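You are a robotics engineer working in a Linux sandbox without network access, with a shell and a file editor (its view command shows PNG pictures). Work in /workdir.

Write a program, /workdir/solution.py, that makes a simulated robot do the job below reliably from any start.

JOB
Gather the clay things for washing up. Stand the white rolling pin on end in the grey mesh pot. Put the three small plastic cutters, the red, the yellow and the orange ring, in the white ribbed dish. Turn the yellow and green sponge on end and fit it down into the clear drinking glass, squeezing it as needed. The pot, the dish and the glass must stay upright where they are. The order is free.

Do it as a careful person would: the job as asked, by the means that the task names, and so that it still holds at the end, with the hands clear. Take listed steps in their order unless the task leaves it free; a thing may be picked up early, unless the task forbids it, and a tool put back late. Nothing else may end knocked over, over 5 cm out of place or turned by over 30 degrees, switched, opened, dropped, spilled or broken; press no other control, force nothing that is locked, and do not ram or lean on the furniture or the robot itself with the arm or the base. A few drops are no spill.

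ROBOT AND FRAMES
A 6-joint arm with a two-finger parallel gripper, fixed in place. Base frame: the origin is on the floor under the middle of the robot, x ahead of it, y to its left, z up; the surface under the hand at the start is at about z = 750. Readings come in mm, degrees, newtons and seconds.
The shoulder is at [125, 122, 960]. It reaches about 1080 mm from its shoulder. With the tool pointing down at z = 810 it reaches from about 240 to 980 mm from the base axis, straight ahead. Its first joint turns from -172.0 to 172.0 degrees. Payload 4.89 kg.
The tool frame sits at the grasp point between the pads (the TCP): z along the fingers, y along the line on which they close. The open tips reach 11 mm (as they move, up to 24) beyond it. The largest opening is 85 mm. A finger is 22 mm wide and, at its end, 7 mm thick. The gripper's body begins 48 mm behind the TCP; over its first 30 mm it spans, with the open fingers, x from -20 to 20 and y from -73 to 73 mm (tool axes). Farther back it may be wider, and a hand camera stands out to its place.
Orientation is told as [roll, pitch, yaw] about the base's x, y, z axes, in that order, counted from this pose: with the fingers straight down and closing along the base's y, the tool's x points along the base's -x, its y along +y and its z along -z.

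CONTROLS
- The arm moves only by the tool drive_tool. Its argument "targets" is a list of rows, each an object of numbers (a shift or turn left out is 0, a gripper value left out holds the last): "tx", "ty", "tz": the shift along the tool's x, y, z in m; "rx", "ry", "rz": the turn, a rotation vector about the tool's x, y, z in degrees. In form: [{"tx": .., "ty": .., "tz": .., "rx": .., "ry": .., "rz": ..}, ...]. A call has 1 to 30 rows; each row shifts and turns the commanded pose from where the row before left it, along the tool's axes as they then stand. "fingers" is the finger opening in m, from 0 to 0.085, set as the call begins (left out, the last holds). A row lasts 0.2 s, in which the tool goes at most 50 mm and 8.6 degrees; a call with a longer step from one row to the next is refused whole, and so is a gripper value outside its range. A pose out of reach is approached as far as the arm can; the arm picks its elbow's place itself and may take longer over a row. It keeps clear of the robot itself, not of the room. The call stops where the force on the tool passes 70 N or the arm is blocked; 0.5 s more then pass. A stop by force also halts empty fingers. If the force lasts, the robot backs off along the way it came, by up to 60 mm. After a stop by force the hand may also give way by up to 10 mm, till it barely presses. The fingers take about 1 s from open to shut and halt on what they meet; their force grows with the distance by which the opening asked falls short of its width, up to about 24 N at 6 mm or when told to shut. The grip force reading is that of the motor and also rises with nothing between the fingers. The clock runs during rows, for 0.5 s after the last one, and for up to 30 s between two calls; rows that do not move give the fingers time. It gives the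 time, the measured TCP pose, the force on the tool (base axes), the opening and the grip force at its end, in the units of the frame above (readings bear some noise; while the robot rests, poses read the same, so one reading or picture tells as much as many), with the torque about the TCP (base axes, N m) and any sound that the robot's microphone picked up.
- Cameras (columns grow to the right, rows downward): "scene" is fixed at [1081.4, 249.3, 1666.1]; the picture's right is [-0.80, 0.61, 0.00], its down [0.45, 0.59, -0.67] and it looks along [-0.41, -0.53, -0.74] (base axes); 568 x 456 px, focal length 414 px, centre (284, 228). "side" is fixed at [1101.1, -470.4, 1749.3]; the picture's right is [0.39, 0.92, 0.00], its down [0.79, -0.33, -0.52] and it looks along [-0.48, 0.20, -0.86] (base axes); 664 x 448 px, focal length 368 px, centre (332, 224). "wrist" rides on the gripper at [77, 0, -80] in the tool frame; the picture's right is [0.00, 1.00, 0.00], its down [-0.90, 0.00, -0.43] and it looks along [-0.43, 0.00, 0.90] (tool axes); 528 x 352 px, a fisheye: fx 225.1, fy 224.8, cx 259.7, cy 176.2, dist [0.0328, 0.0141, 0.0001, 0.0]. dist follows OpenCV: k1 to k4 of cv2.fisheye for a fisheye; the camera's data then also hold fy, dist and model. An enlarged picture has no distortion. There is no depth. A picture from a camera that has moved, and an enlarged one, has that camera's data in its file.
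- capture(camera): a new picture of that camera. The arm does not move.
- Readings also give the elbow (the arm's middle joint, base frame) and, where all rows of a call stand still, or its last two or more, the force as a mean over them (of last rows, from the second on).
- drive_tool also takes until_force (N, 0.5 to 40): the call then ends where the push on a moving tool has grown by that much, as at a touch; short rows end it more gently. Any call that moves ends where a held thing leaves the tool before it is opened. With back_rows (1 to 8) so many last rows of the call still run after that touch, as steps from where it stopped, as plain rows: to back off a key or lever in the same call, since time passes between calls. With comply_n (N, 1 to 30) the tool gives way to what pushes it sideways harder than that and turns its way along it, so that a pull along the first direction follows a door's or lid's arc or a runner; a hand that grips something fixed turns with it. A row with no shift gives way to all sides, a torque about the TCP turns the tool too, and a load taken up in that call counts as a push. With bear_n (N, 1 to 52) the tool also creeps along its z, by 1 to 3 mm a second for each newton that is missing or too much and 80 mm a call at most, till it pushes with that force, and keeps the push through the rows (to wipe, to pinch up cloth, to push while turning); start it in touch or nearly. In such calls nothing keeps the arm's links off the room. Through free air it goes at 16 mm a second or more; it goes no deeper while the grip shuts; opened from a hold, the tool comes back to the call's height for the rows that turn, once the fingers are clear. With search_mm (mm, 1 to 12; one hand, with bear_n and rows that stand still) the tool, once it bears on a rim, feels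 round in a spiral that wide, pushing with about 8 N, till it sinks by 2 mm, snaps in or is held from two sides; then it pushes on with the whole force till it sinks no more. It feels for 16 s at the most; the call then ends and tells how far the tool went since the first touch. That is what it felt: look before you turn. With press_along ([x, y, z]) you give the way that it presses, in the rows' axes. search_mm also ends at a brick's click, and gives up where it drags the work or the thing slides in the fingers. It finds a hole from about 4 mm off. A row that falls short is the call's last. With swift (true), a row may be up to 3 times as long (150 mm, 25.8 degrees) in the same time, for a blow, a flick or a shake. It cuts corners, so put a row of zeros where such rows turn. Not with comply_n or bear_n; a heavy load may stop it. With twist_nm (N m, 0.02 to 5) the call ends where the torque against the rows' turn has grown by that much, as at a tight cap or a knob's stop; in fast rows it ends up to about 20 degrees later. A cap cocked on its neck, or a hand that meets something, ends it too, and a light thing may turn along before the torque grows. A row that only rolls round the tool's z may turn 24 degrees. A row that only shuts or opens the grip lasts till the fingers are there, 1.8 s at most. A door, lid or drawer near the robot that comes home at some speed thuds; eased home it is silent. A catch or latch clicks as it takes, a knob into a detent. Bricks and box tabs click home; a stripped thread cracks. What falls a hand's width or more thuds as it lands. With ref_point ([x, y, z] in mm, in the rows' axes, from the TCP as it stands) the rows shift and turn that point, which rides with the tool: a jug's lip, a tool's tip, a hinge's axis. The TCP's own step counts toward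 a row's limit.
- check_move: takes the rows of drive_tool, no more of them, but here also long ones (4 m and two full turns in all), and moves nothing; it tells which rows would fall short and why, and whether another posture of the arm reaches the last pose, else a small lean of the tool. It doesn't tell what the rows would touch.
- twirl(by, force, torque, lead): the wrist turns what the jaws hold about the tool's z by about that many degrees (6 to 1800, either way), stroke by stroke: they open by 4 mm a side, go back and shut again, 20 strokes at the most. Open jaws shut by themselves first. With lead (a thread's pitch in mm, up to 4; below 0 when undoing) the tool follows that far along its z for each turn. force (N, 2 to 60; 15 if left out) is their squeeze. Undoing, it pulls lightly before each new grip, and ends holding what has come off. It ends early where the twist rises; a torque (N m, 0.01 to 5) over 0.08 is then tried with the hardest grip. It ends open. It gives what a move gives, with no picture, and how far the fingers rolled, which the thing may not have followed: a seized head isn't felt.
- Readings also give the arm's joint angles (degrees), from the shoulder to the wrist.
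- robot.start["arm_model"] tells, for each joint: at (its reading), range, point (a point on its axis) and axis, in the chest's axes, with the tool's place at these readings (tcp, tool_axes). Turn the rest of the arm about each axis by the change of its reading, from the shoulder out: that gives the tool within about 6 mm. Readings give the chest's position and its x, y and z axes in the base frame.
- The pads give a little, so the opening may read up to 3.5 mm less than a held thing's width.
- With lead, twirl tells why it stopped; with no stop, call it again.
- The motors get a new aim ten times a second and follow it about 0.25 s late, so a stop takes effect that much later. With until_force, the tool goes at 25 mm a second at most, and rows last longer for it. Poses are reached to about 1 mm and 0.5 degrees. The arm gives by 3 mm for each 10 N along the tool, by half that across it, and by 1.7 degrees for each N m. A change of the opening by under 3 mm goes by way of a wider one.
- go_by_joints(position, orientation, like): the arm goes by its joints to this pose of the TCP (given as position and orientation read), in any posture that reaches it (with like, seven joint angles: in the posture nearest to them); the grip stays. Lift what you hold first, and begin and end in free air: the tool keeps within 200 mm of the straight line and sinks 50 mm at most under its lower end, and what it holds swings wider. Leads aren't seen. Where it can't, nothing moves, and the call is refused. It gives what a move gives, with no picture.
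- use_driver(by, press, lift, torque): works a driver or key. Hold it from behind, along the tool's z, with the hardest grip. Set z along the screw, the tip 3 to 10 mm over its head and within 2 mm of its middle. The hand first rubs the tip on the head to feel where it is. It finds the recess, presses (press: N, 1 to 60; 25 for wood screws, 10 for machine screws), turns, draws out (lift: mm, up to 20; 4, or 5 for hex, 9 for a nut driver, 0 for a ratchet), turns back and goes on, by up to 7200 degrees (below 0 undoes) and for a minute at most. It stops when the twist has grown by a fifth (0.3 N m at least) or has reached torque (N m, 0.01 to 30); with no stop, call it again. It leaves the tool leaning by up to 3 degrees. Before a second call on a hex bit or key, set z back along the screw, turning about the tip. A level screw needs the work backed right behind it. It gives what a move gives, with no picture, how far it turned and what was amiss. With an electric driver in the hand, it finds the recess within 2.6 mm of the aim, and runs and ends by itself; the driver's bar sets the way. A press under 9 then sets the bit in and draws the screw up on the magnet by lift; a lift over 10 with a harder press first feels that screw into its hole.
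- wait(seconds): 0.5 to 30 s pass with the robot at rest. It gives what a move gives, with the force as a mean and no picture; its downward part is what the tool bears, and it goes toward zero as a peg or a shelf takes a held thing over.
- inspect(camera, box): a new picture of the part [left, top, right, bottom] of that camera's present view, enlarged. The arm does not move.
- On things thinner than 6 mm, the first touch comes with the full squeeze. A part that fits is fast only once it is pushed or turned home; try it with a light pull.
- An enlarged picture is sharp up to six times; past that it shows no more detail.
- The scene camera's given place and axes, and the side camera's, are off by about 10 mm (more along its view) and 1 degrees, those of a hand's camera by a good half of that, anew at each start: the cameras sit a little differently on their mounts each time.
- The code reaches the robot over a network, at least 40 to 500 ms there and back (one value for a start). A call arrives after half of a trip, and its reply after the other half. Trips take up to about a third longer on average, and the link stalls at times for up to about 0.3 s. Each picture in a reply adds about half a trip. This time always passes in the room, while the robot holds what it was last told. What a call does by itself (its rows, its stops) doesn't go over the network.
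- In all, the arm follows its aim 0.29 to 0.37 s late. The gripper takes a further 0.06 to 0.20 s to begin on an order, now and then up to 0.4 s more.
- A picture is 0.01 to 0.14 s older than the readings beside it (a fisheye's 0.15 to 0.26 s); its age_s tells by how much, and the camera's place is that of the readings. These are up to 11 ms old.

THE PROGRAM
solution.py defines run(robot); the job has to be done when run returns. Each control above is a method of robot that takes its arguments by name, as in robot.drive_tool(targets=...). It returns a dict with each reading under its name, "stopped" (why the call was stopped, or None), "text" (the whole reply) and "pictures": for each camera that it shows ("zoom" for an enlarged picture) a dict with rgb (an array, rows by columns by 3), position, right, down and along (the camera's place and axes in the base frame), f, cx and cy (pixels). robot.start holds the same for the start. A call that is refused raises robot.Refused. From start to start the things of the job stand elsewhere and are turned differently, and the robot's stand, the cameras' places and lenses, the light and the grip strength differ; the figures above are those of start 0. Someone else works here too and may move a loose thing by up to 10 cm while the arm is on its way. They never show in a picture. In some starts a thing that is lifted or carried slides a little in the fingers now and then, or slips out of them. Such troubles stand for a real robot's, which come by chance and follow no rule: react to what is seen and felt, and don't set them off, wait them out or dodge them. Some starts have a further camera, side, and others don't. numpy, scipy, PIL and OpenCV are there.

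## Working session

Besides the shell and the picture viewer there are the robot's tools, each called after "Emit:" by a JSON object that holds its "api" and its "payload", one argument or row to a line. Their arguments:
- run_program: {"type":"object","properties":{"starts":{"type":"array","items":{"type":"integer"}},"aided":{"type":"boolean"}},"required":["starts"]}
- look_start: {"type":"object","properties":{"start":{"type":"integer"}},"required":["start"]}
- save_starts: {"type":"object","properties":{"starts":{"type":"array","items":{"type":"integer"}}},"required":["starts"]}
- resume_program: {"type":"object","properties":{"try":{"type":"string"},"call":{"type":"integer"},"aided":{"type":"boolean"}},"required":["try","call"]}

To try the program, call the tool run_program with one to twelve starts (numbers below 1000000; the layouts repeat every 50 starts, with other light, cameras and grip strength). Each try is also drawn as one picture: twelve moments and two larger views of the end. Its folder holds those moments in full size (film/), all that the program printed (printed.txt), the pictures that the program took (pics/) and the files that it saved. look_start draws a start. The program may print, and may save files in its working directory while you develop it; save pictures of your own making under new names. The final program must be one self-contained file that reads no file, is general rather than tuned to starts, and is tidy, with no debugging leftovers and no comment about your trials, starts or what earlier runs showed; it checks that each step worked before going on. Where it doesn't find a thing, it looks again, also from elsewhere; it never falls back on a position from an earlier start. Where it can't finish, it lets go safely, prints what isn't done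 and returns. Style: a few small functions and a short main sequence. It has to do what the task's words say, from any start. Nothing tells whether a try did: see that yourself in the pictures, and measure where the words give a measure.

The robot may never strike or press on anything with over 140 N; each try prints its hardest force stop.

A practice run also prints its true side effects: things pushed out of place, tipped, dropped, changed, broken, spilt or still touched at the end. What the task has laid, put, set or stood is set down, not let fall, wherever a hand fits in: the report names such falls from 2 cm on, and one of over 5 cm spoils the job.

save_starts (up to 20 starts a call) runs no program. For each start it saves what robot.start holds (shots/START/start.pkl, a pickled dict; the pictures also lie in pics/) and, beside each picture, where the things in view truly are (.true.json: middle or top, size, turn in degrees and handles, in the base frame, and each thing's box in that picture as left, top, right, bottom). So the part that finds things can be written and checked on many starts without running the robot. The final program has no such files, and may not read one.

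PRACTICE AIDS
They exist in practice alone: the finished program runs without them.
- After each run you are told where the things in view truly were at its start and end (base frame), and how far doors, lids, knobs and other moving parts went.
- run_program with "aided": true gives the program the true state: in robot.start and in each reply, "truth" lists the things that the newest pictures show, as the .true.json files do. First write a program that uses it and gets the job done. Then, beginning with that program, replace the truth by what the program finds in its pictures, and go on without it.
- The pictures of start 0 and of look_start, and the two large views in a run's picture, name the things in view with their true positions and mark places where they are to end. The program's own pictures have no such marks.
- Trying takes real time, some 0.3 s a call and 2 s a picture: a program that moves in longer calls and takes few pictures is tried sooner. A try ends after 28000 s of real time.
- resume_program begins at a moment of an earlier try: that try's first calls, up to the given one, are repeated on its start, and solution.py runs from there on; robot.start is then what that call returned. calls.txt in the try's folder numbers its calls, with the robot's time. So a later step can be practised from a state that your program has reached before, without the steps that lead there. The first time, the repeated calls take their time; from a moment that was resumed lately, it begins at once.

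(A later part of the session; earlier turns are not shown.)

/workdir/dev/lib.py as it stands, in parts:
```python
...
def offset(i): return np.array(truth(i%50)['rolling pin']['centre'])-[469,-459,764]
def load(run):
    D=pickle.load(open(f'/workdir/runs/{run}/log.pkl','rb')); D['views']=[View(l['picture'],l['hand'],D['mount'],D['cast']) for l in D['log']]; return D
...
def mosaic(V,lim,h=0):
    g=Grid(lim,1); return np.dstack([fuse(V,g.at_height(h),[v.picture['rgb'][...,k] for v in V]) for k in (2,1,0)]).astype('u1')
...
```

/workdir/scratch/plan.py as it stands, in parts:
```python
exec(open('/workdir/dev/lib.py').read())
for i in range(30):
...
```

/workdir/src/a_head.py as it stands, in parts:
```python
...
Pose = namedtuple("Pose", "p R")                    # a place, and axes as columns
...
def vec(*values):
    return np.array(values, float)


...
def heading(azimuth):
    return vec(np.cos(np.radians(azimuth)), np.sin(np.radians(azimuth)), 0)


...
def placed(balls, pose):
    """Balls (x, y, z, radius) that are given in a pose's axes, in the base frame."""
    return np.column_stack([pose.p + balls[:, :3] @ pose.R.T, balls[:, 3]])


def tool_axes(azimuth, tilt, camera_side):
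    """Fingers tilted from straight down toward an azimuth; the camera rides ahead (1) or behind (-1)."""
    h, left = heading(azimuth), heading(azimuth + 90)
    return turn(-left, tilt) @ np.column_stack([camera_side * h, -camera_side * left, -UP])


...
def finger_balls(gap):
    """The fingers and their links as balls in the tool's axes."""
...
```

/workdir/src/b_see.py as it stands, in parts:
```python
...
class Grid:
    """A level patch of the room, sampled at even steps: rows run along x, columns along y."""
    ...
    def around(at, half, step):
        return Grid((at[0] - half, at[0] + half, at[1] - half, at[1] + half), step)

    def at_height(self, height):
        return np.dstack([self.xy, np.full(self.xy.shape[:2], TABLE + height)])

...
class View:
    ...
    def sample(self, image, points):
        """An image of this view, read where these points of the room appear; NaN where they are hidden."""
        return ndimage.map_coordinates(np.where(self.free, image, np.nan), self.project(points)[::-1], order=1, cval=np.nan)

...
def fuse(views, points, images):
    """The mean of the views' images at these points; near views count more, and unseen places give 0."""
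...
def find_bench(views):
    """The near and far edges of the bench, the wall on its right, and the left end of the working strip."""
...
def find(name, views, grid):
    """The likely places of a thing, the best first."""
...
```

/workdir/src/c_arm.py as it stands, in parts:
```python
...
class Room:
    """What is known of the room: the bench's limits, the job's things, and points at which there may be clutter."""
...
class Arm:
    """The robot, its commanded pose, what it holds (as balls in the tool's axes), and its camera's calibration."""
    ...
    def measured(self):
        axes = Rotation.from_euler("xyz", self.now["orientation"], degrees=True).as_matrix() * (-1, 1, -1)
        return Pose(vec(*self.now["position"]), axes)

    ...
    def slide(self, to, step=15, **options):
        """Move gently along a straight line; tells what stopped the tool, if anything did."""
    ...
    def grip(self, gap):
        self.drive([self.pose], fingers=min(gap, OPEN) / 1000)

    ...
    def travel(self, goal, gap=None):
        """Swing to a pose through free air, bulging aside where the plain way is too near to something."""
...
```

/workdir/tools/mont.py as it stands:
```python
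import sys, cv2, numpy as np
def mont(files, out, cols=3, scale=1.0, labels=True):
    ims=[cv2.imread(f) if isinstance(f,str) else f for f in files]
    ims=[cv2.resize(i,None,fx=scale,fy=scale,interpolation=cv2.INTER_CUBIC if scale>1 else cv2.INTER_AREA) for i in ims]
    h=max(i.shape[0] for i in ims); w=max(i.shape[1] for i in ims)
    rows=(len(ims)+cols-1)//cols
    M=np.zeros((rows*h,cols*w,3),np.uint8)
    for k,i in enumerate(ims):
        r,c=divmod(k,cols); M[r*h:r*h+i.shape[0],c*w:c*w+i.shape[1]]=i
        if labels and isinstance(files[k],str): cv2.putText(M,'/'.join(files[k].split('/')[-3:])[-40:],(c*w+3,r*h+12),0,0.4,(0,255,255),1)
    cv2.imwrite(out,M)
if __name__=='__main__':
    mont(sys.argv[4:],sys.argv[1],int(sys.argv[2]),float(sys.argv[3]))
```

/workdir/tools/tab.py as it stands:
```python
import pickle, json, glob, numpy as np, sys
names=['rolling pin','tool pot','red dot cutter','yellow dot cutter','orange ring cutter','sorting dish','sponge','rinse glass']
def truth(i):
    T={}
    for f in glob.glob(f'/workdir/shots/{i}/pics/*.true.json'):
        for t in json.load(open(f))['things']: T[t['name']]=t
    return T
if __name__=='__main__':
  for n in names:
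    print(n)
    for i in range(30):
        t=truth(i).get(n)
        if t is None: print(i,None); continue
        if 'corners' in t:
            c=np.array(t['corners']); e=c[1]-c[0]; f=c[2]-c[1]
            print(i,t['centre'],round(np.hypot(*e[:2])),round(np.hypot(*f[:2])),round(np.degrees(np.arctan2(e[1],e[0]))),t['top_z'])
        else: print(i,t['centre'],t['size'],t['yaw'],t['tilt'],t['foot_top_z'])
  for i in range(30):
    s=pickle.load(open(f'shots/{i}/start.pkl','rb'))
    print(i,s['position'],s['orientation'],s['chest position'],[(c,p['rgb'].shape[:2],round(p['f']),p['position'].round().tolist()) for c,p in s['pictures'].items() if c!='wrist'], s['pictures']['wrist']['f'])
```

```bash
cd /workdir && grep -v "capture\|inspect" runs/017_start28/log.txt | cut -c1-190 | awk '/put_away yellow/{p=1} /put_away orange/{p=0} p' | head -70; grep -v "capture\|inspect" runs/017_start2/log.txt | cut -c1-220 | tail -48 | head -26
```

```text
  >> put_away yellow = True
72 t145.2 cpu0.3 rows16  [576.9, -145.8, 940.3] [0, 15, 90] F [0.2, -0.4, 0.5] gap 20.9 0.1   
  >> find orange = [Find(0.56 [ 577.8 -234.4  757. ] y90 [19.5 16.5 13. ])]
  >> find orange = [Find(0.80 [ 576.7 -233.9  757. ] y90 [18.5 18.  13. ])]
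  >> plan_grasp orange = [Pose([ 576.7 -233.9  779. ] z[ 0.  0. -1.] x[-0. -1.  0.]) 27 Pose([ 0.  0. 22.] z[-1.  0.  0.] x[0. 0. 1.])]
76 t147.5 cpu0.4 rows5 {'fingers': 0.027} [577.1, -233.9, 904.0] [0, 0, 90] F [-0.4, 0.4, 0.0] gap 27.2 0.1   
  >> find orange = [Find(0.82 [ 577.6 -234.9  757. ] y70 [20.  17.8 13. ])]
  >> find orange = [Find(0.91 [ 576.9 -233.7  757. ] y90 [19.5 18.  13. ])]
  >> plan_grasp orange = [Pose([ 576.9 -233.7  779. ] z[ 0.  0. -1.] x[-0. -1.  0.]) 27 Pose([ 0.  0. 22.] z[-1.  0.  0.] x[0. 0. 1.])]
80 t149.6 cpu0.4 rows4 {'fingers': 0.027} [577.2, -233.8, 904.1] [0, 0, 90] F [-0.6, 0.4, 0.5] gap 27.2 0.1   
81 t154.5 cpu0.0 rows14 {'until_force': 5.5} [577.4, -233.4, 798.4] [0, 0, 90] F [-0.4, 0.5, 1.0] gap 27.2 0.2   
      truth orange ring cutter [591.0, -304.0, 755.0] 66.0 0 [750.0, 759.0]
82 t156.5 cpu0.0 rows7 {'until_force': 4} [577.5, -234.1, 778.5] [0, 0, 90] F [-0.2, -0.1, 0.2] gap 27.2 0.0   
83 t157.7 cpu0.0 rows1 {'fingers': 0.0} [577.5, -234.1, 778.6] [0, 0, 90] F [-0.3, 0.3, 0.8] gap 0.0 24.6   
84 t160.1 cpu0.0 rows9  [576.5, -235.1, 909.1] [0, 0, 90] F [0.9, -0.1, -0.2] gap 0.0 25.0   
  >> is_held orange = False
  >> is_held orange = False
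85 t164.6 cpu0.3 rows18  [950.8, 33.2, 927.4] [0, 15, 150] F [-0.1, -0.1, 0.3] gap 0.0 24.6   
  >> find dish = [Find(0.82 [1022.    -9.5  796. ] y0 None) Find(0.25 [1122.5 -120.5  796. ] y0 None) Find(0.22 [ 875.  -168.5  796. ] y0 None)]
  >> showing orange = 0.00
  >> is_in orange = False
88 t169.1 cpu0.3 rows16  [576.2, -144.3, 941.1] [0, 15, 90] F [0.4, -0.2, -0.1] gap 0.0 24.9   
  >> find orange = [Find(0.90 [ 590.9 -302.6  757. ] y90 [19.5 16.5 13. ]) Find(0.02 [622.1 -91.9 757. ] y65 [19.8 13.  13. ])]
  >> find orange = [Find(0.94 [ 590.3 -302.6  757. ] y90 [19.5 18.5 13. ])]
  >> plan_grasp orange = [Pose([ 590.3 -302.6  779. ] z[ 0.  0. -1.] x[-0. -1.  0.]) 27 Pose([ 0.  0. 22.] z[-1.  0.  0.] x[0. 0. 1.])]
92 t171.9 cpu0.5 rows7 {'fingers': 0.027} [589.3, -300.7, 902.5] [0, 0, 90] F [0.4, -0.1, 0.9] gap 26.7 0.0   
  >> find orange = [Find(0.82 [ 590.8 -303.5  757. ] y90 [19.5 16.5 13. ]) Find(0.02 [ 746.3 -227.5  757. ] y90 [13.5  6.  13. ])]
  >> find orange = [Find(0.92 [ 590.1 -302.4  757. ] y90 [20. 18. 13.])]
  >> plan_grasp orange = [Pose([ 590.1 -302.4  779. ] z[ 0.  0. -1.] x[-0. -1.  0.]) 27 Pose([ 0.  0. 22.] z[-1.  0.  0.] x[0. 0. 1.])]
96 t174.0 cpu0.3 rows4 {'fingers': 0.027} [589.3, -301.7, 902.4] [0, 0, 90] F [0.0, 1.0, -0.2] gap 26.7 0.0   
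97 t178.8 cpu0.0 rows14 {'until_force': 5.5} [589.7, -301.4, 798.8] [0, 0, 90] F [-1.4, 0.7, -0.2] gap 26.7 0.0   
98 t180.8 cpu0.0 rows7 {'until_force': 4} [589.6, -302.2, 779.0] [0, 0, 90] F [-0.4, 0.3, -0.7] gap 26.7 0.2   
99 t182.1 cpu0.0 rows1 {'fingers': 0.0} [589.4, -302.2, 778.1] [0, 0, 90] F [0.0, 0.0, 0.5] gap 17.4 33.3   
100 t184.5 cpu0.0 rows9  [589.5, -301.4, 909.5] [0, 0, 90] F [-0.4, 0.0, -0.3] gap 17.4 33.7   
      truth orange ring cutter [589.0, -303.0, 886.0] 65.0 0 [882.0, 891.0]
  >> is_held orange = True
  >> plan_release orange = [Pose([1017.1   -6.7  784.5] z[ 0.22 -0.13 -0.97] x[ 0.84 -0.48  0.26]) 22 Pose([ 0.  0. 22.] z[-1.  0.  0.] x[0. 0. 1.])]
101 t189.6 cpu0.5 rows20  [1016.5, -6.0, 910.3] [0, 15, 150] F [0.8, 0.2, 0.0] gap 17.4 34.1   
      truth orange ring cutter [1023.0, -10.0, 888.0] 125.0 15 [881.0, 896.0]
  >> find dish = [Find(0.71 [1022.5   -9.   796. ] y0 None) Find(0.25 [ 898. -168.  796.] y0 None) Find(0.20 [1141.   -6.  796.] y0 None)]
  >> plan_release orange = [Pose([1017.6   -6.2  784.5] z[ 0.22 -0.13 -0.97] x[ 0.84 -0.48  0.26]) 22 Pose([ 0.  0. 22.] z[-1.  0.  0.] x[0. 0. 1.])]
103 t191.8 cpu0.7 rows4  [1017.2, -6.0, 909.8] [0, 15, 150] F [-0.1, -0.2, -0.3] gap 17.4 34.1   
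  >> is_held orange = True
104 t196.6 cpu0.0 rows14 {'until_force': 4.0} [1017.9, -7.2, 805.4] [0, 15, 150] F [0.2, 0.7, 0.0] gap 17.4 34.1   
      truth yellow dot cutter [1034.0, -14.0, 765.0] -23.0 0 [758.0, 771.0]
      truth orange ring cutter [1024.0, -11.0, 784.0] 125.0 15 [776.0, 791.0]
105 t198.0 cpu0.0 rows11 {'until_force': 2.5} [1017.6, -6.0, 799.5] [0, 15, 150] F [0.2, -0.3, 0.5] gap 17.4 33.6 stopped in row 4: the force on the tool changed by as much as was aske  
      truth orange ring cutter [1024.0, -10.0, 777.0] 125.0 15 [770.0, 785.0]
106 t199.1 cpu0.0 rows1 {'fingers': 0.022} [1017.6, -6.0, 799.5] [0, 15, 150] F [0.2, -0.5, -0.3] gap 21.9 0.0   
107 t201.4 cpu0.0 rows8  [1018.6, -5.6, 905.7] [0, 15, 150] F [-0.6, -0.4, 0.4] gap 22.6 0.1   
108 t203.0 cpu0.2 rows4  [951.7, 31.9, 927.6] [0, 15, 150] F [-0.6, 0.4, 0.0] gap 22.6 0.1   
      truth red dot cutter [1014.0, -6.0, 764.0] -82.0 0 [758.0, 771.0]
  >> find dish = [Find(0.82 [1021.5   -8.5  796. ] y0 None) Find(0.24 [1122. -121.  796.] y0 None) Find(0.21 [ 876. -169.  796.] y0 None)]
  >> showing orange = 131.31
  >> is_in orange = True
110 t235.5 cpu0.0 rows9 {'fingers': 0.076} [941.6, -93.0, 896.3] [0, 40, -94] F [0.3, -0.9, 0.3] gap 75.9 0.0   
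  >> find sponge = [Find(0.87 [944.9 -72.  766. ] y86 [90 60 32]) Find(0.59 [955.4 -79.5 780. ] y86 [90 32 60]) Find(0.54 [946.4 -60.  795. ] y176 [60 32 90])]
  >> plan_release sponge = [Pose([882.9  70.7 872. ] z[ 0.41 -0.71 -0.57] x[-0.29  0.5  -0.82]) 70 Pose([11.6  0.  21.8] z[-0.57 -0.    0.82] x[ 0.82 -0.    0.57])]
  >> plan_release sponge = [Pose([881.1  69.8 872. ] z[ 0.56 -0.66 -0.5 ] x[-0.32  0.38 -0.87]) 70 Pose([13.3  0.  21. ] z[-0.5   0.    0.87] x[ 0.87 -0.    0.5 ])]
  >> plan_release sponge = [Pose([881.   69.9 872. ] z[ 0.58 -0.69 -0.42] x[-0.27  0.32 -0.91]) 70 Pose([15.   0.  19.9] z[-0.42 -0.    0.91] x[ 0.91 -0.    0.42])]
  >> plan_grasp sponge = [Pose([943.2 -93.9 777.2] z[ 0.05  0.57 -0.82] x[0.06 0.82 0.57]) 76 Pose([11.6  0.  21.8] z[-0.57 -0.    0.82] x[ 0.82 -0.    0.57])]
112 t240.6 cpu3.5 rows4 {'fingers': 0.076} [943.2, -93.9, 896.3] [0, 35, -94] F [0.1, 0.0, 0.1] gap 75.9 0.0   
113 t245.3 cpu0.0 rows13 {'until_force': 5.5} [944.0, -93.6, 796.2] [0, 35, -94] F [-0.9, 0.1, 0.2] gap 75.4 0.1   
114 t247.3 cpu0.0 rows7 {'until_force': 4} [943.2, -93.9, 776.3] [0, 35, -94] F [-0.1, -0.1, -0.4] gap 75.4 0.0   
115 t249.4 cpu0.0 rows1 {'fingers': 0.03} [943.3, -94.6, 780.0] [0, 35, -94] F [-0.6, -1.2, 6.2] gap 33.6 11.1   
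116 t251.9 cpu0.0 rows9  [944.0, -92.9, 906.6] [0, 35, -94] F [0.0, -0.3, -0.5] gap 32.8 9.4   
      truth sponge [946.0, -67.0, 888.0] None None 907.0
  >> is_held sponge = True
Traceback (most recent call last):
  File "solution.py", line 923, in run
    try: _run(Spy(robot))
         ~~~~^^^^^^^^^^^^
  File "solution.py", line 870, in run
    if not put_away(arm, name):
           ~~~~~~~~^^^^^^^^^^^
  File "solution.py", line 915, in f
    try: r=g(*a,**k)
           ~^^^^^^^^
  File "solution.py", line 854, in put_away
    set_down(arm, name)
    ~~~~~~~~^^^^^^^^^^^
```

```bash
cd /workdir && sed -n 244,312p runs/017_start15/log.txt | grep -v "capture\|inspect" | cut -c1-210; sed -n 130,142p runs/017_start15/calls.txt | cut -c1-400
```

```text
139 t276.8 cpu0.7 rows4 {'fingers': 0.025} [631.7, -367.0, 902.1] [0, 0, -55] F [0.0, 0.5, 0.7] gap 24.1 0.0   
140 t281.7 cpu0.0 rows14 {'until_force': 5.5} [631.1, -366.4, 797.5] [0, 0, -55] F [-0.4, 0.2, 0.5] gap 24.1 0.0   
141 t283.9 cpu0.0 rows7 {'until_force': 4} [631.2, -366.7, 778.4] [0, 0, -55] F [-1.2, 0.2, 0.3] gap 24.1 0.1   
142 t285.2 cpu0.0 rows1 {'fingers': 0.0} [631.2, -366.7, 778.5] [0, 0, -55] F [-0.1, 0.5, -0.2] gap 19.8 29.3   
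143 t287.8 cpu0.0 rows9  [631.4, -366.8, 909.7] [0, 0, -55] F [0.7, 0.5, -2.0] gap 19.8 30.4   
      truth yellow dot cutter [631.0, -366.0, 888.0] -94.0 89 [881.0, 894.0]
  >> is_held yellow = True
  >> plan_release yellow = None
  >> is_held yellow = True
144 t289.5 cpu0.1 rows4  [631.7, -366.7, 909.6] [0, 0, -55] F [-0.2, 0.3, 1.0] gap 19.8 29.9   
145 t290.9 cpu0.0 rows14 {'until_force': 4.5} [631.8, -366.8, 900.5] [0, 0, -55] F [0.4, 0.3, -0.5] gap 0.0 22.5 stopped in row 3: the held thing left the tool; the commanded pose is   
      truth yellow dot cutter [728.0, -369.0, 757.0] -58.0 79 [748.0, 766.0]
146 t292.2 cpu0.0 rows1 {'fingers': 0.025} [631.7, -366.7, 900.4] [0, 0, -55] F [-0.7, -0.5, -0.3] gap 25.1 0.0   
147 t293.2 cpu0.0 rows1  [632.0, -366.7, 903.3] [0, 0, -55] F [-0.1, 0.3, -1.0] gap 25.1 0.1   
148 t298.5 cpu0.3 rows21  [937.9, -405.1, 904.0] [0, 30, -150] F [0.5, -0.4, -0.8] gap 25.1 0.1   
  >> find dish = [Find(0.77 [1036.5 -348.   796. ] y0 None) Find(0.33 [ 912. -456.  796.] y0 None) Find(0.25 [ 993. -192.  796.] y0 None)]
  >> showing yellow = 0.00
  >> is_in yellow = False
151 t302.9 cpu0.3 rows14  [586.3, -444.0, 940.3] [0, 15, -120] F [0.0, -0.4, -0.2] gap 25.1 0.1   
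  >> find yellow = [Find(0.98 [ 729.  -369.3  757. ] y25 [18.9 15.1 13. ])]
  >> find yellow = [Find(0.97 [ 729.4 -370.2  757. ] y30 [17.7 13.8 13. ])]
  >> plan_grasp yellow = [Pose([ 729.4 -370.2  779. ] z[ 0.  0. -1.] x[-0.87  0.5   0.  ]) 25 Pose([ 0.  0. 22.] z[-1.  0.  0.] x[0. 0. 1.])]
155 t309.6 cpu1.5 rows19 {'fingers': 0.025} [728.7, -370.8, 903.3] [0, 0, -30] F [0.2, 0.0, 0.7] gap 25.1 0.0   
  >> find yellow = [Find(0.98 [ 729.1 -369.4  757. ] y25 [17.  15.7 13. ]) Find(0.15 [ 860.3 -308.8  757. ] y135 [24.8 20.6 13. ]) Find(0.13 [ 842.6 -282.3  757. ] y120 [23.3 19.6 13. ])]
  >> find yellow = [Find(0.98 [ 729.9 -369.4  757. ] y30 [15.3 14.2 13. ])]
  >> plan_grasp yellow = [Pose([ 729.9 -369.4  779. ] z[ 0.  0. -1.] x[-0.71  0.71  0.  ]) 24 Pose([ 0.  0. 22.] z[-1.  0.  0.] x[0. 0. 1.])]
159 t313.4 cpu1.5 rows4 {'fingers': 0.024} [729.4, -369.6, 903.4] [0, 0, -45] F [1.0, -0.5, 0.3] gap 24.0 0.0   
160 t318.4 cpu0.0 rows14 {'until_force': 5.5} [729.3, -368.7, 798.0] [0, 0, -45] F [-0.9, 0.3, 0.7] gap 24.0 0.1   
161 t320.7 cpu0.0 rows7 {'until_force': 4} [729.4, -369.4, 781.6] [0, 0, -45] F [-0.4, -0.3, -0.1] gap 24.0 0.0 stopped in row 7: the force on the tool changed by as much as was aske  
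162 t322.1 cpu0.0 rows1 {'fingers': 0.0} [729.8, -369.2, 782.8] [0, 0, -45] F [0.5, 0.2, 2.3] gap 13.6 30.2   
163 t324.6 cpu0.0 rows9  [729.8, -370.1, 911.2] [0, 0, -45] F [-0.1, -0.3, -0.2] gap 13.6 29.2   
      truth yellow dot cutter [729.0, -369.0, 886.0] -46.0 85 [877.0, 895.0]
  >> is_held yellow = True
  >> plan_release yellow = None
  >> is_held yellow = True
164 t326.3 cpu0.1 rows4  [729.8, -370.2, 910.1] [0, 0, -45] F [-0.2, 1.9, 0.7] gap 13.6 29.7   
165 t331.6 cpu0.0 rows14 {'until_force': 4.5} [728.7, -368.7, 799.2] [0, 0, -45] F [0.4, 0.6, -0.8] gap 13.6 29.9   
      truth yellow dot cutter [728.0, -368.0, 774.0] -46.0 85 [765.0, 783.0]
166 t333.9 cpu0.0 rows9 {'until_force': 3} [729.0, -369.8, 783.2] [0, 0, -45] F [-0.3, -0.8, 1.0] gap 13.6 30.1 stopped in row 8: the force on the tool changed by as much as was aske  
      truth yellow dot cutter [729.0, -369.0, 758.0] -46.0 85 [748.0, 767.0]
167 t335.0 cpu0.0 rows1 {'fingers': 0.024} [728.9, -368.8, 783.1] [0, 0, -45] F [-0.1, -0.1, 1.0] gap 23.4 0.1   
      truth yellow dot cutter [726.0, -367.0, 757.0] -46.0 81 [746.0, 767.0]
168 t337.6 cpu0.0 rows9  [730.3, -371.0, 905.0] [0, 0, -45] F [0.5, 0.2, 0.9] gap 23.4 0.0   
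169 t343.2 cpu0.3 rows23  [938.6, -404.3, 904.5] [0, 30, -150] F [0.4, -0.7, 0.2] gap 23.4 0.1   
  >> find dish = [Find(0.74 [1035.5 -347.5  796. ] y0 None) Find(0.33 [ 903.5 -457.   796. ] y0 None) Find(0.22 [ 995. -244.  796.] y0 None)]
  >> showing yellow = 0.00
  >> is_in yellow = False
172 t346.9 cpu0.3 rows10  [684.7, -447.4, 941.2] [0, 15, -120] F [0.1, 0.2, 0.1] gap 23.4 0.1   
  >> find yellow = [Find(0.98 [ 725.8 -367.7  757. ] y125 [16.5 16.1 13. ]) Find(0.13 [ 858.3 -305.7  757. ] y130 [26.9 20.  13. ]) Find(0.12 [ 844.1 -282.9  757. ] y120 [24.6 20.3 13. ])]
  >> find yellow = [Find(0.97 [ 726.4 -368.7  757. ] y50 [15.  13.7 13. ])]
  >> plan_grasp yellow = [Pose([ 726.4 -368.7  779. ] z[ 0.  0. -1.] x[-0.09  1.    0.  ]) 23 Pose([ 0.  0. 22.] z[-1. -0.  0.] x[0. 0. 1.])]
176 t351.7 cpu1.6 rows9 {'fingers': 0.023} [725.6, -368.3, 903.5] [0, 0, -85] F [-0.2, 1.3, 0.1] gap 23.4 0.0   
  >> find yellow = [Find(0.95 [ 726.3 -369.1  757. ] y45 [18.5 14.2 13. ]) Find(0.07 [ 861.7 -308.8  757. ] y135 [24.8 20.6 13. ]) Find(0.04 [ 844.9 -282.1  757. ] y115 [25.2 20.5 13. ])]
130 265.0 s capture
131 268.9 s drive_tool
132 269.1 s capture
133 269.3 s capture
134 269.6 s inspect
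135 273.9 s drive_tool
136 274.0 s capture
137 274.2 s capture
138 274.4 s inspect
139 276.8 s drive_tool
140 281.7 s drive_tool
141 283.9 s drive_tool
142 285.2 s drive_tool
```

```bash
cd /workdir && python3 -c "
import sys; sys.path.insert(0,'tools')
from tab import truth
T=truth(15)
for n in ('red dot cutter','yellow dot cutter','orange ring cutter','sorting dish','sponge','rolling pin'): print({k:v for k,v in T[n].items() if k not in('box',)})
"; sed -n 196,243p runs/017_start15/log.txt | grep "yellow\|'fingers': 0.0}" | cut -c1-200; cat > scratch/t1.py <<'EOF'
exec(open('/workdir/dev/lib.py').read())
D=load('017_start15'); ims=[]
for v,l in zip(D['views'],D['log']):
    if 'dist' not in v.picture and l['tag'] and 110<l['n']<180:
        c=l['truth']['yellow dot cutter']['centre']; g=Grid.around(c,20,0.2)
        im=mosaic([v],(c[0]-20,c[0]+20,c[1]-20,c[1]+20),7) if 0 else np.dstack([np.nan_to_num(v.sample(v.picture['rgb'][...,k].astype('f4'),g.at_height(7))) for k in (2,1,0)]).astype('u1')
        f=find('yellow',[v],Grid.around(c,30,0.5))[0]
        p=(f.at[:2]-g.xy[0,0])/0.2; d=heading(f.yaw)[:2]*60
        cv2.line(im,np.int32((p-d)[::-1]),np.int32((p+d)[::-1]),(255,0,0),1); cv2.putText(im,f"{l['n']} y{f.yaw}",(2,14),0,.5,(0,0,0))
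        ims.append(im[:200,:200])
cv2.imwrite('/workdir/scratch/h.png',np.hstack(ims))
EOF
timeout 300 python3 scratch/t1.py
```

```text
{'name': 'red dot cutter', 'centre': [624.0, -343.0, 756.0], 'size': [18.0, 13.0, 13.0], 'yaw': -90.0, 'tilt': 0, 'foot_top_z': [750.0, 763.0]}
{'name': 'yellow dot cutter', 'centre': [631.0, -366.0, 756.0], 'size': [13.0, 16.0, 13.0], 'yaw': -105.0, 'tilt': 90, 'foot_top_z': [750.0, 763.0]}
{'name': 'orange ring cutter', 'centre': [547.0, -359.0, 755.0], 'size': [18.0, 17.0, 10.0], 'yaw': -67.0, 'tilt': 0, 'foot_top_z': [750.0, 759.0]}
{'name': 'sorting dish', 'centre': [1037.0, -347.0, 773.0], 'size': [90.0, 88.0, 46.0], 'yaw': -3.0, 'tilt': 0, 'foot_top_z': [750.0, 796.0]}
{'name': 'sponge', 'centre': [1040.0, -7.0, 766.0], 'corners': [[1075.0, 34.0, 753.0], [1015.0, 41.0, 753.0], [1005.0, -48.0, 779.0], [1065.0, -55.0, 753.0]], 'top_z': 782.0}
{'name': 'rolling pin', 'centre': [619.0, -509.0, 764.0], 'size': [225.0, 28.0, 28.0], 'yaw': 41.0, 'tilt': 0, 'foot_top_z': [750.0, 778.0]}
  >> find yellow = [Find(0.94 [ 629.7 -365.8  757. ] y70 [16.1 14.3 13. ])]
  >> find yellow = [Find(0.97 [ 630.6 -366.8  757. ] y160 [15.8 15.2 13. ])]
  >> plan_grasp yellow = [Pose([ 630.6 -366.8  779. ] z[ 0.  0. -1.] x[-0.17  0.98  0.  ]) 24 Pose([ 0.  0. 22.] z[-1. -0.  0.] x[0. 0. 1.])]
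  >> find yellow = [Find(0.97 [ 630.  -366.5  757. ] y70 [17.8 14.8 13. ])]
  >> find yellow = [Find(0.98 [ 631.2 -366.9  757. ] y60 [17.9 15.8 13. ])]
  >> plan_grasp yellow = [Pose([ 631.2 -366.9  779. ] z[ 0.  0. -1.] x[-0.26  0.97  0.  ]) 25 Pose([ 0.  0. 22.] z[-1.  0.  0.] x[0. 0. 1.])]
121 t244.3 cpu0.0 rows1 {'fingers': 0.0} [630.5, -366.6, 779.7] [0, 0, -75] F [0.0, 0.6, 2.7] gap 20.1 29.8   
      truth yellow dot cutter [631.0, -366.0, 888.0] -157.0 89 [881.0, 895.0]
  >> is_held yellow = True
  >> plan_release yellow = None
  >> is_held yellow = True
      truth yellow dot cutter [631.0, -366.0, 776.0] -158.0 89 [769.0, 782.0]
      truth yellow dot cutter [631.0, -366.0, 757.0] -158.0 89 [750.0, 763.0]
  >> showing yellow = 0.00
  >> is_in yellow = False
  >> find yellow = [Find(0.94 [ 630.4 -366.1  757. ] y65 [16.2 14.3 13. ])]
  >> find yellow = [Find(0.97 [ 631.1 -366.9  757. ] y165 [16.1 15.1 13. ])]
  >> plan_grasp yellow = [Pose([ 631.1 -366.9  779. ] z[ 0.  0. -1.] x[-0.5   0.87  0.  ]) 24 Pose([ 0.  0. 22.] z[-1. -0.  0.] x[0. 0. 1.])]
  >> find yellow = [Find(0.97 [ 630.6 -366.2  757. ] y70 [17.1 14.4 13. ])]
  >> find yellow = [Find(0.98 [ 631.8 -366.4  757. ] y65 [16.8 16.  13. ])]
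  >> plan_grasp yellow = [Pose([ 631.8 -366.4  779. ] z[ 0.  0. -1.] x[-0.57  0.82  0.  ]) 25 Pose([ 0.  0. 22.] z[-1.  0.  0.] x[0. 0. 1.])]
```

View /workdir/scratch/h.png

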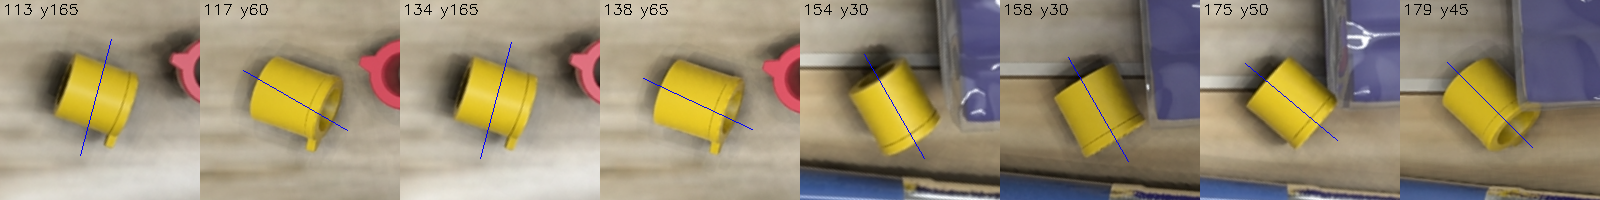

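```bash
cd /workdir && cat > scratch/t1.py <<'EOF'
exec(open('/workdir/dev/lib.py').read())
np.set_printoptions(linewidth=250,precision=2,suppress=True)
for run in sorted(glob.glob('/workdir/runs/01[57]_start*')):
    run=os.path.basename(run); i=int(run.split('start')[1]); D=load(run); V=D['views'][1:9]; off=offset(i)
    b=find_bench(V)
    g=Grid((b[0]+30,b[1]-30,-640+off[1],-560+off[1]),3)
    L=np.median(fuse(V,g.at_height(0),[v.light for v in V]),axis=0)
    L1=np.nanmedian(D['views'][0].sample(D['views'][0].light,g.at_height(0)),axis=0)
    y=g.xy[0,:,1]-off[1]
    print(run,'wood end',b[2]-off[1],'dark',y[L.argmin()],'steep',y[np.gradient(L).argmax()],'first',y[L1.argmin()],L[::2])
EOF
timeout 500 python3 scratch/t1.py
```

```text
015_start14 wood end -599.0 dark -595.0 steep -589.0 first -595.0 [-0.02 -0.02 -0.03 -0.06 -0.09 -0.14 -0.24 -0.4  -0.45 -0.26 -0.22 -0.18 -0.16 -0.13]
015_start2 wood end -598.0 dark -595.0 steep -589.0 first -592.0 [-0.02 -0.02 -0.04 -0.07 -0.1  -0.15 -0.24 -0.39 -0.41 -0.25 -0.21 -0.19 -0.15 -0.11]
015_start5 wood end -594.0 dark -592.0 steep -586.0 first -592.0 [ 0.07  0.05  0.04  0.01 -0.02 -0.06 -0.14 -0.28 -0.41 -0.28 -0.18 -0.16 -0.13 -0.1 ]
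017_start1 wood end -599.0 dark -595.0 steep -589.0 first -595.0 [-0.02 -0.03 -0.04 -0.07 -0.11 -0.15 -0.25 -0.4  -0.44 -0.26 -0.21 -0.18 -0.15 -0.12]
017_start12 wood end -596.0 dark -592.0 steep -586.0 first -592.0 [-0.02 -0.03 -0.04 -0.07 -0.11 -0.15 -0.22 -0.34 -0.43 -0.3  -0.23 -0.2  -0.18 -0.14]
017_start14 wood end -599.0 dark -592.0 steep -589.0 first -595.0 [-0.02 -0.02 -0.03 -0.05 -0.09 -0.14 -0.23 -0.39 -0.46 -0.26 -0.21 -0.19 -0.15 -0.13]
017_start15 wood end -609.0 dark -592.0 steep -589.0 first -595.0 [ 0.01  0.   -0.01 -0.03 -0.07 -0.11 -0.2  -0.35 -0.41 -0.22 -0.18 -0.16 -0.13 -0.09]
017_start2 wood end -598.0 dark -595.0 steep -589.0 first -592.0 [-0.02 -0.02 -0.04 -0.07 -0.1  -0.15 -0.25 -0.4  -0.39 -0.25 -0.21 -0.18 -0.15 -0.11]
017_start28 wood end -622.0 dark -592.0 steep -586.0 first -592.0 [-0.04 -0.04 -0.05 -0.08 -0.11 -0.16 -0.24 -0.38 -0.44 -0.31 -0.25 -0.22 -0.19 -0.16]
```

```bash
cd /workdir && cat src/a_head.py src/b_see.py src/c_arm.py > solution.py && cat >> solution.py <<'EOF'

def run(robot):
    arm = Arm(robot, Room())
    arm.grip(0)
    arm.travel(Pose(vec(600, -200, 1120), tool_axes(0, 0, -1)))
    for x in (600, 450):
        R = tool_axes(-90, 70, 1)
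        arm.travel(Pose(vec(x, -480, 960), R))
        print(arm.slide(vec(x, -640, 960), 4, until_force=3))
        m = arm.measured(); print(m.p, placed(finger_balls(0), m)[:, 1].min() - 3.5, arm.now["ft_force"])
        arm.slide(vec(x, -480, 960))
EOF
```

```text
(no output)
```

Emit:
{"api": "run_program", "payload": {
  "starts": [0],
  "aided": true
}}

```text
start 0: the program ran to its end; ended at 31 s after 8 calls; force stops 0; side effects: none; picture: runs/018_start0/film.png
truly, at the start (base frame, mm): rolling pin middle [469.0, -459.0, 764.0], turned 41.0 degrees; tool pot middle [304.0, -512.0, 799.0], turned 10.0 degrees; red dot cutter middle [474.0, -293.0, 756.0], turned -90.0 degrees; sorting dish middle [993.0, -324.0, 773.0], turned -70.0 degrees; yellow dot cutter middle [481.0, -316.0, 756.0], turned -105.0 degrees; orange ring cutter middle [430.0, -331.0, 755.0], turned 100.0 degrees; sponge middle [803.0, 84.0, 766.0]; rinse glass middle [850.0, -57.0, 796.0], turned 122.0 degrees; pink clay lump middle [533.0, -132.0, 759.0]; tan clay lump middle [507.0, -76.0, 757.0]; crumpled violet clay lump middle [514.0, -148.0, 758.0]; large white clay block middle [477.0, -32.0, 762.0]; small clear tub middle [521.0, -45.0, 758.0], turned -125.0 degrees; black clay bar middle [576.0, -60.0, 758.0]; purple clay slab middle [476.0, -88.0, 755.0]; ochre clay lump middle [471.0, -139.0, 758.0]
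truly, at the end (base frame, mm): rolling pin middle [469.0, -459.0, 764.0], turned 41.0 degrees; tool pot middle [304.0, -512.0, 799.0], turned 10.0 degrees; sorting dish middle [993.0, -324.0, 773.0], turned -70.0 degrees; sponge middle [803.0, 84.0, 766.0]; rinse glass middle [850.0, -57.0, 796.0], turned 122.0 degrees; ball stylus middle [470.0, -503.0, 755.0], turned 41.0 degrees; needle tool middle [506.0, -505.0, 754.0], turned 25.0 degrees; chain-nose pliers middle [536.0, -540.0, 756.0], turned -90.0 degrees; pliers handle middle [534.0, -572.0, 756.0], turned to -0.0 degrees (shut 0.0, open 14.0); oval steel scraper middle [345.0, -351.0, 752.0], turned 8.0 degrees; resin brush middle [595.0, -370.0, 755.0], turned 88.0 degrees; white cabochon mould middle [642.0, -435.0, 754.0], turned -99.0 degrees; black clay patty middle [346.0, -307.0, 753.0]; wrapped purple clay block middle [542.0, -261.0, 760.0], turned -86.0 degrees; UV lamp start key middle [725.0, -435.0, 824.0], slid to -0.0 (shut 0.0, open 2.0); resin jar lid middle [665.0, -300.0, 801.0], turned -98.0 degrees
truly, parts that move: UV lamp start key slides from 0 (shut) to 2 (open) mm: -0 at the start, -0 to -0 on the way, -0 at the end; pliers handle turns from 0 (shut) to 14 (open) degrees: -0 at the start, -0 to -0 on the way, -0 at the end
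stopped in row 27: the force on the tool changed by as much as was asked; the commanded pose now lies on the row's line, as far along as the tool got
[ 599.8 -575.9  957.9] -601.1496545140084 [0.1, 0.7, 0.5]
stopped in row 27: the force on the tool changed by as much as was asked; the commanded pose now lies on the row's line, as far along as the tool got
[ 450.4 -575.8  956.9] -601.0496545140084 [0.5, 0.9, 0.3]
```

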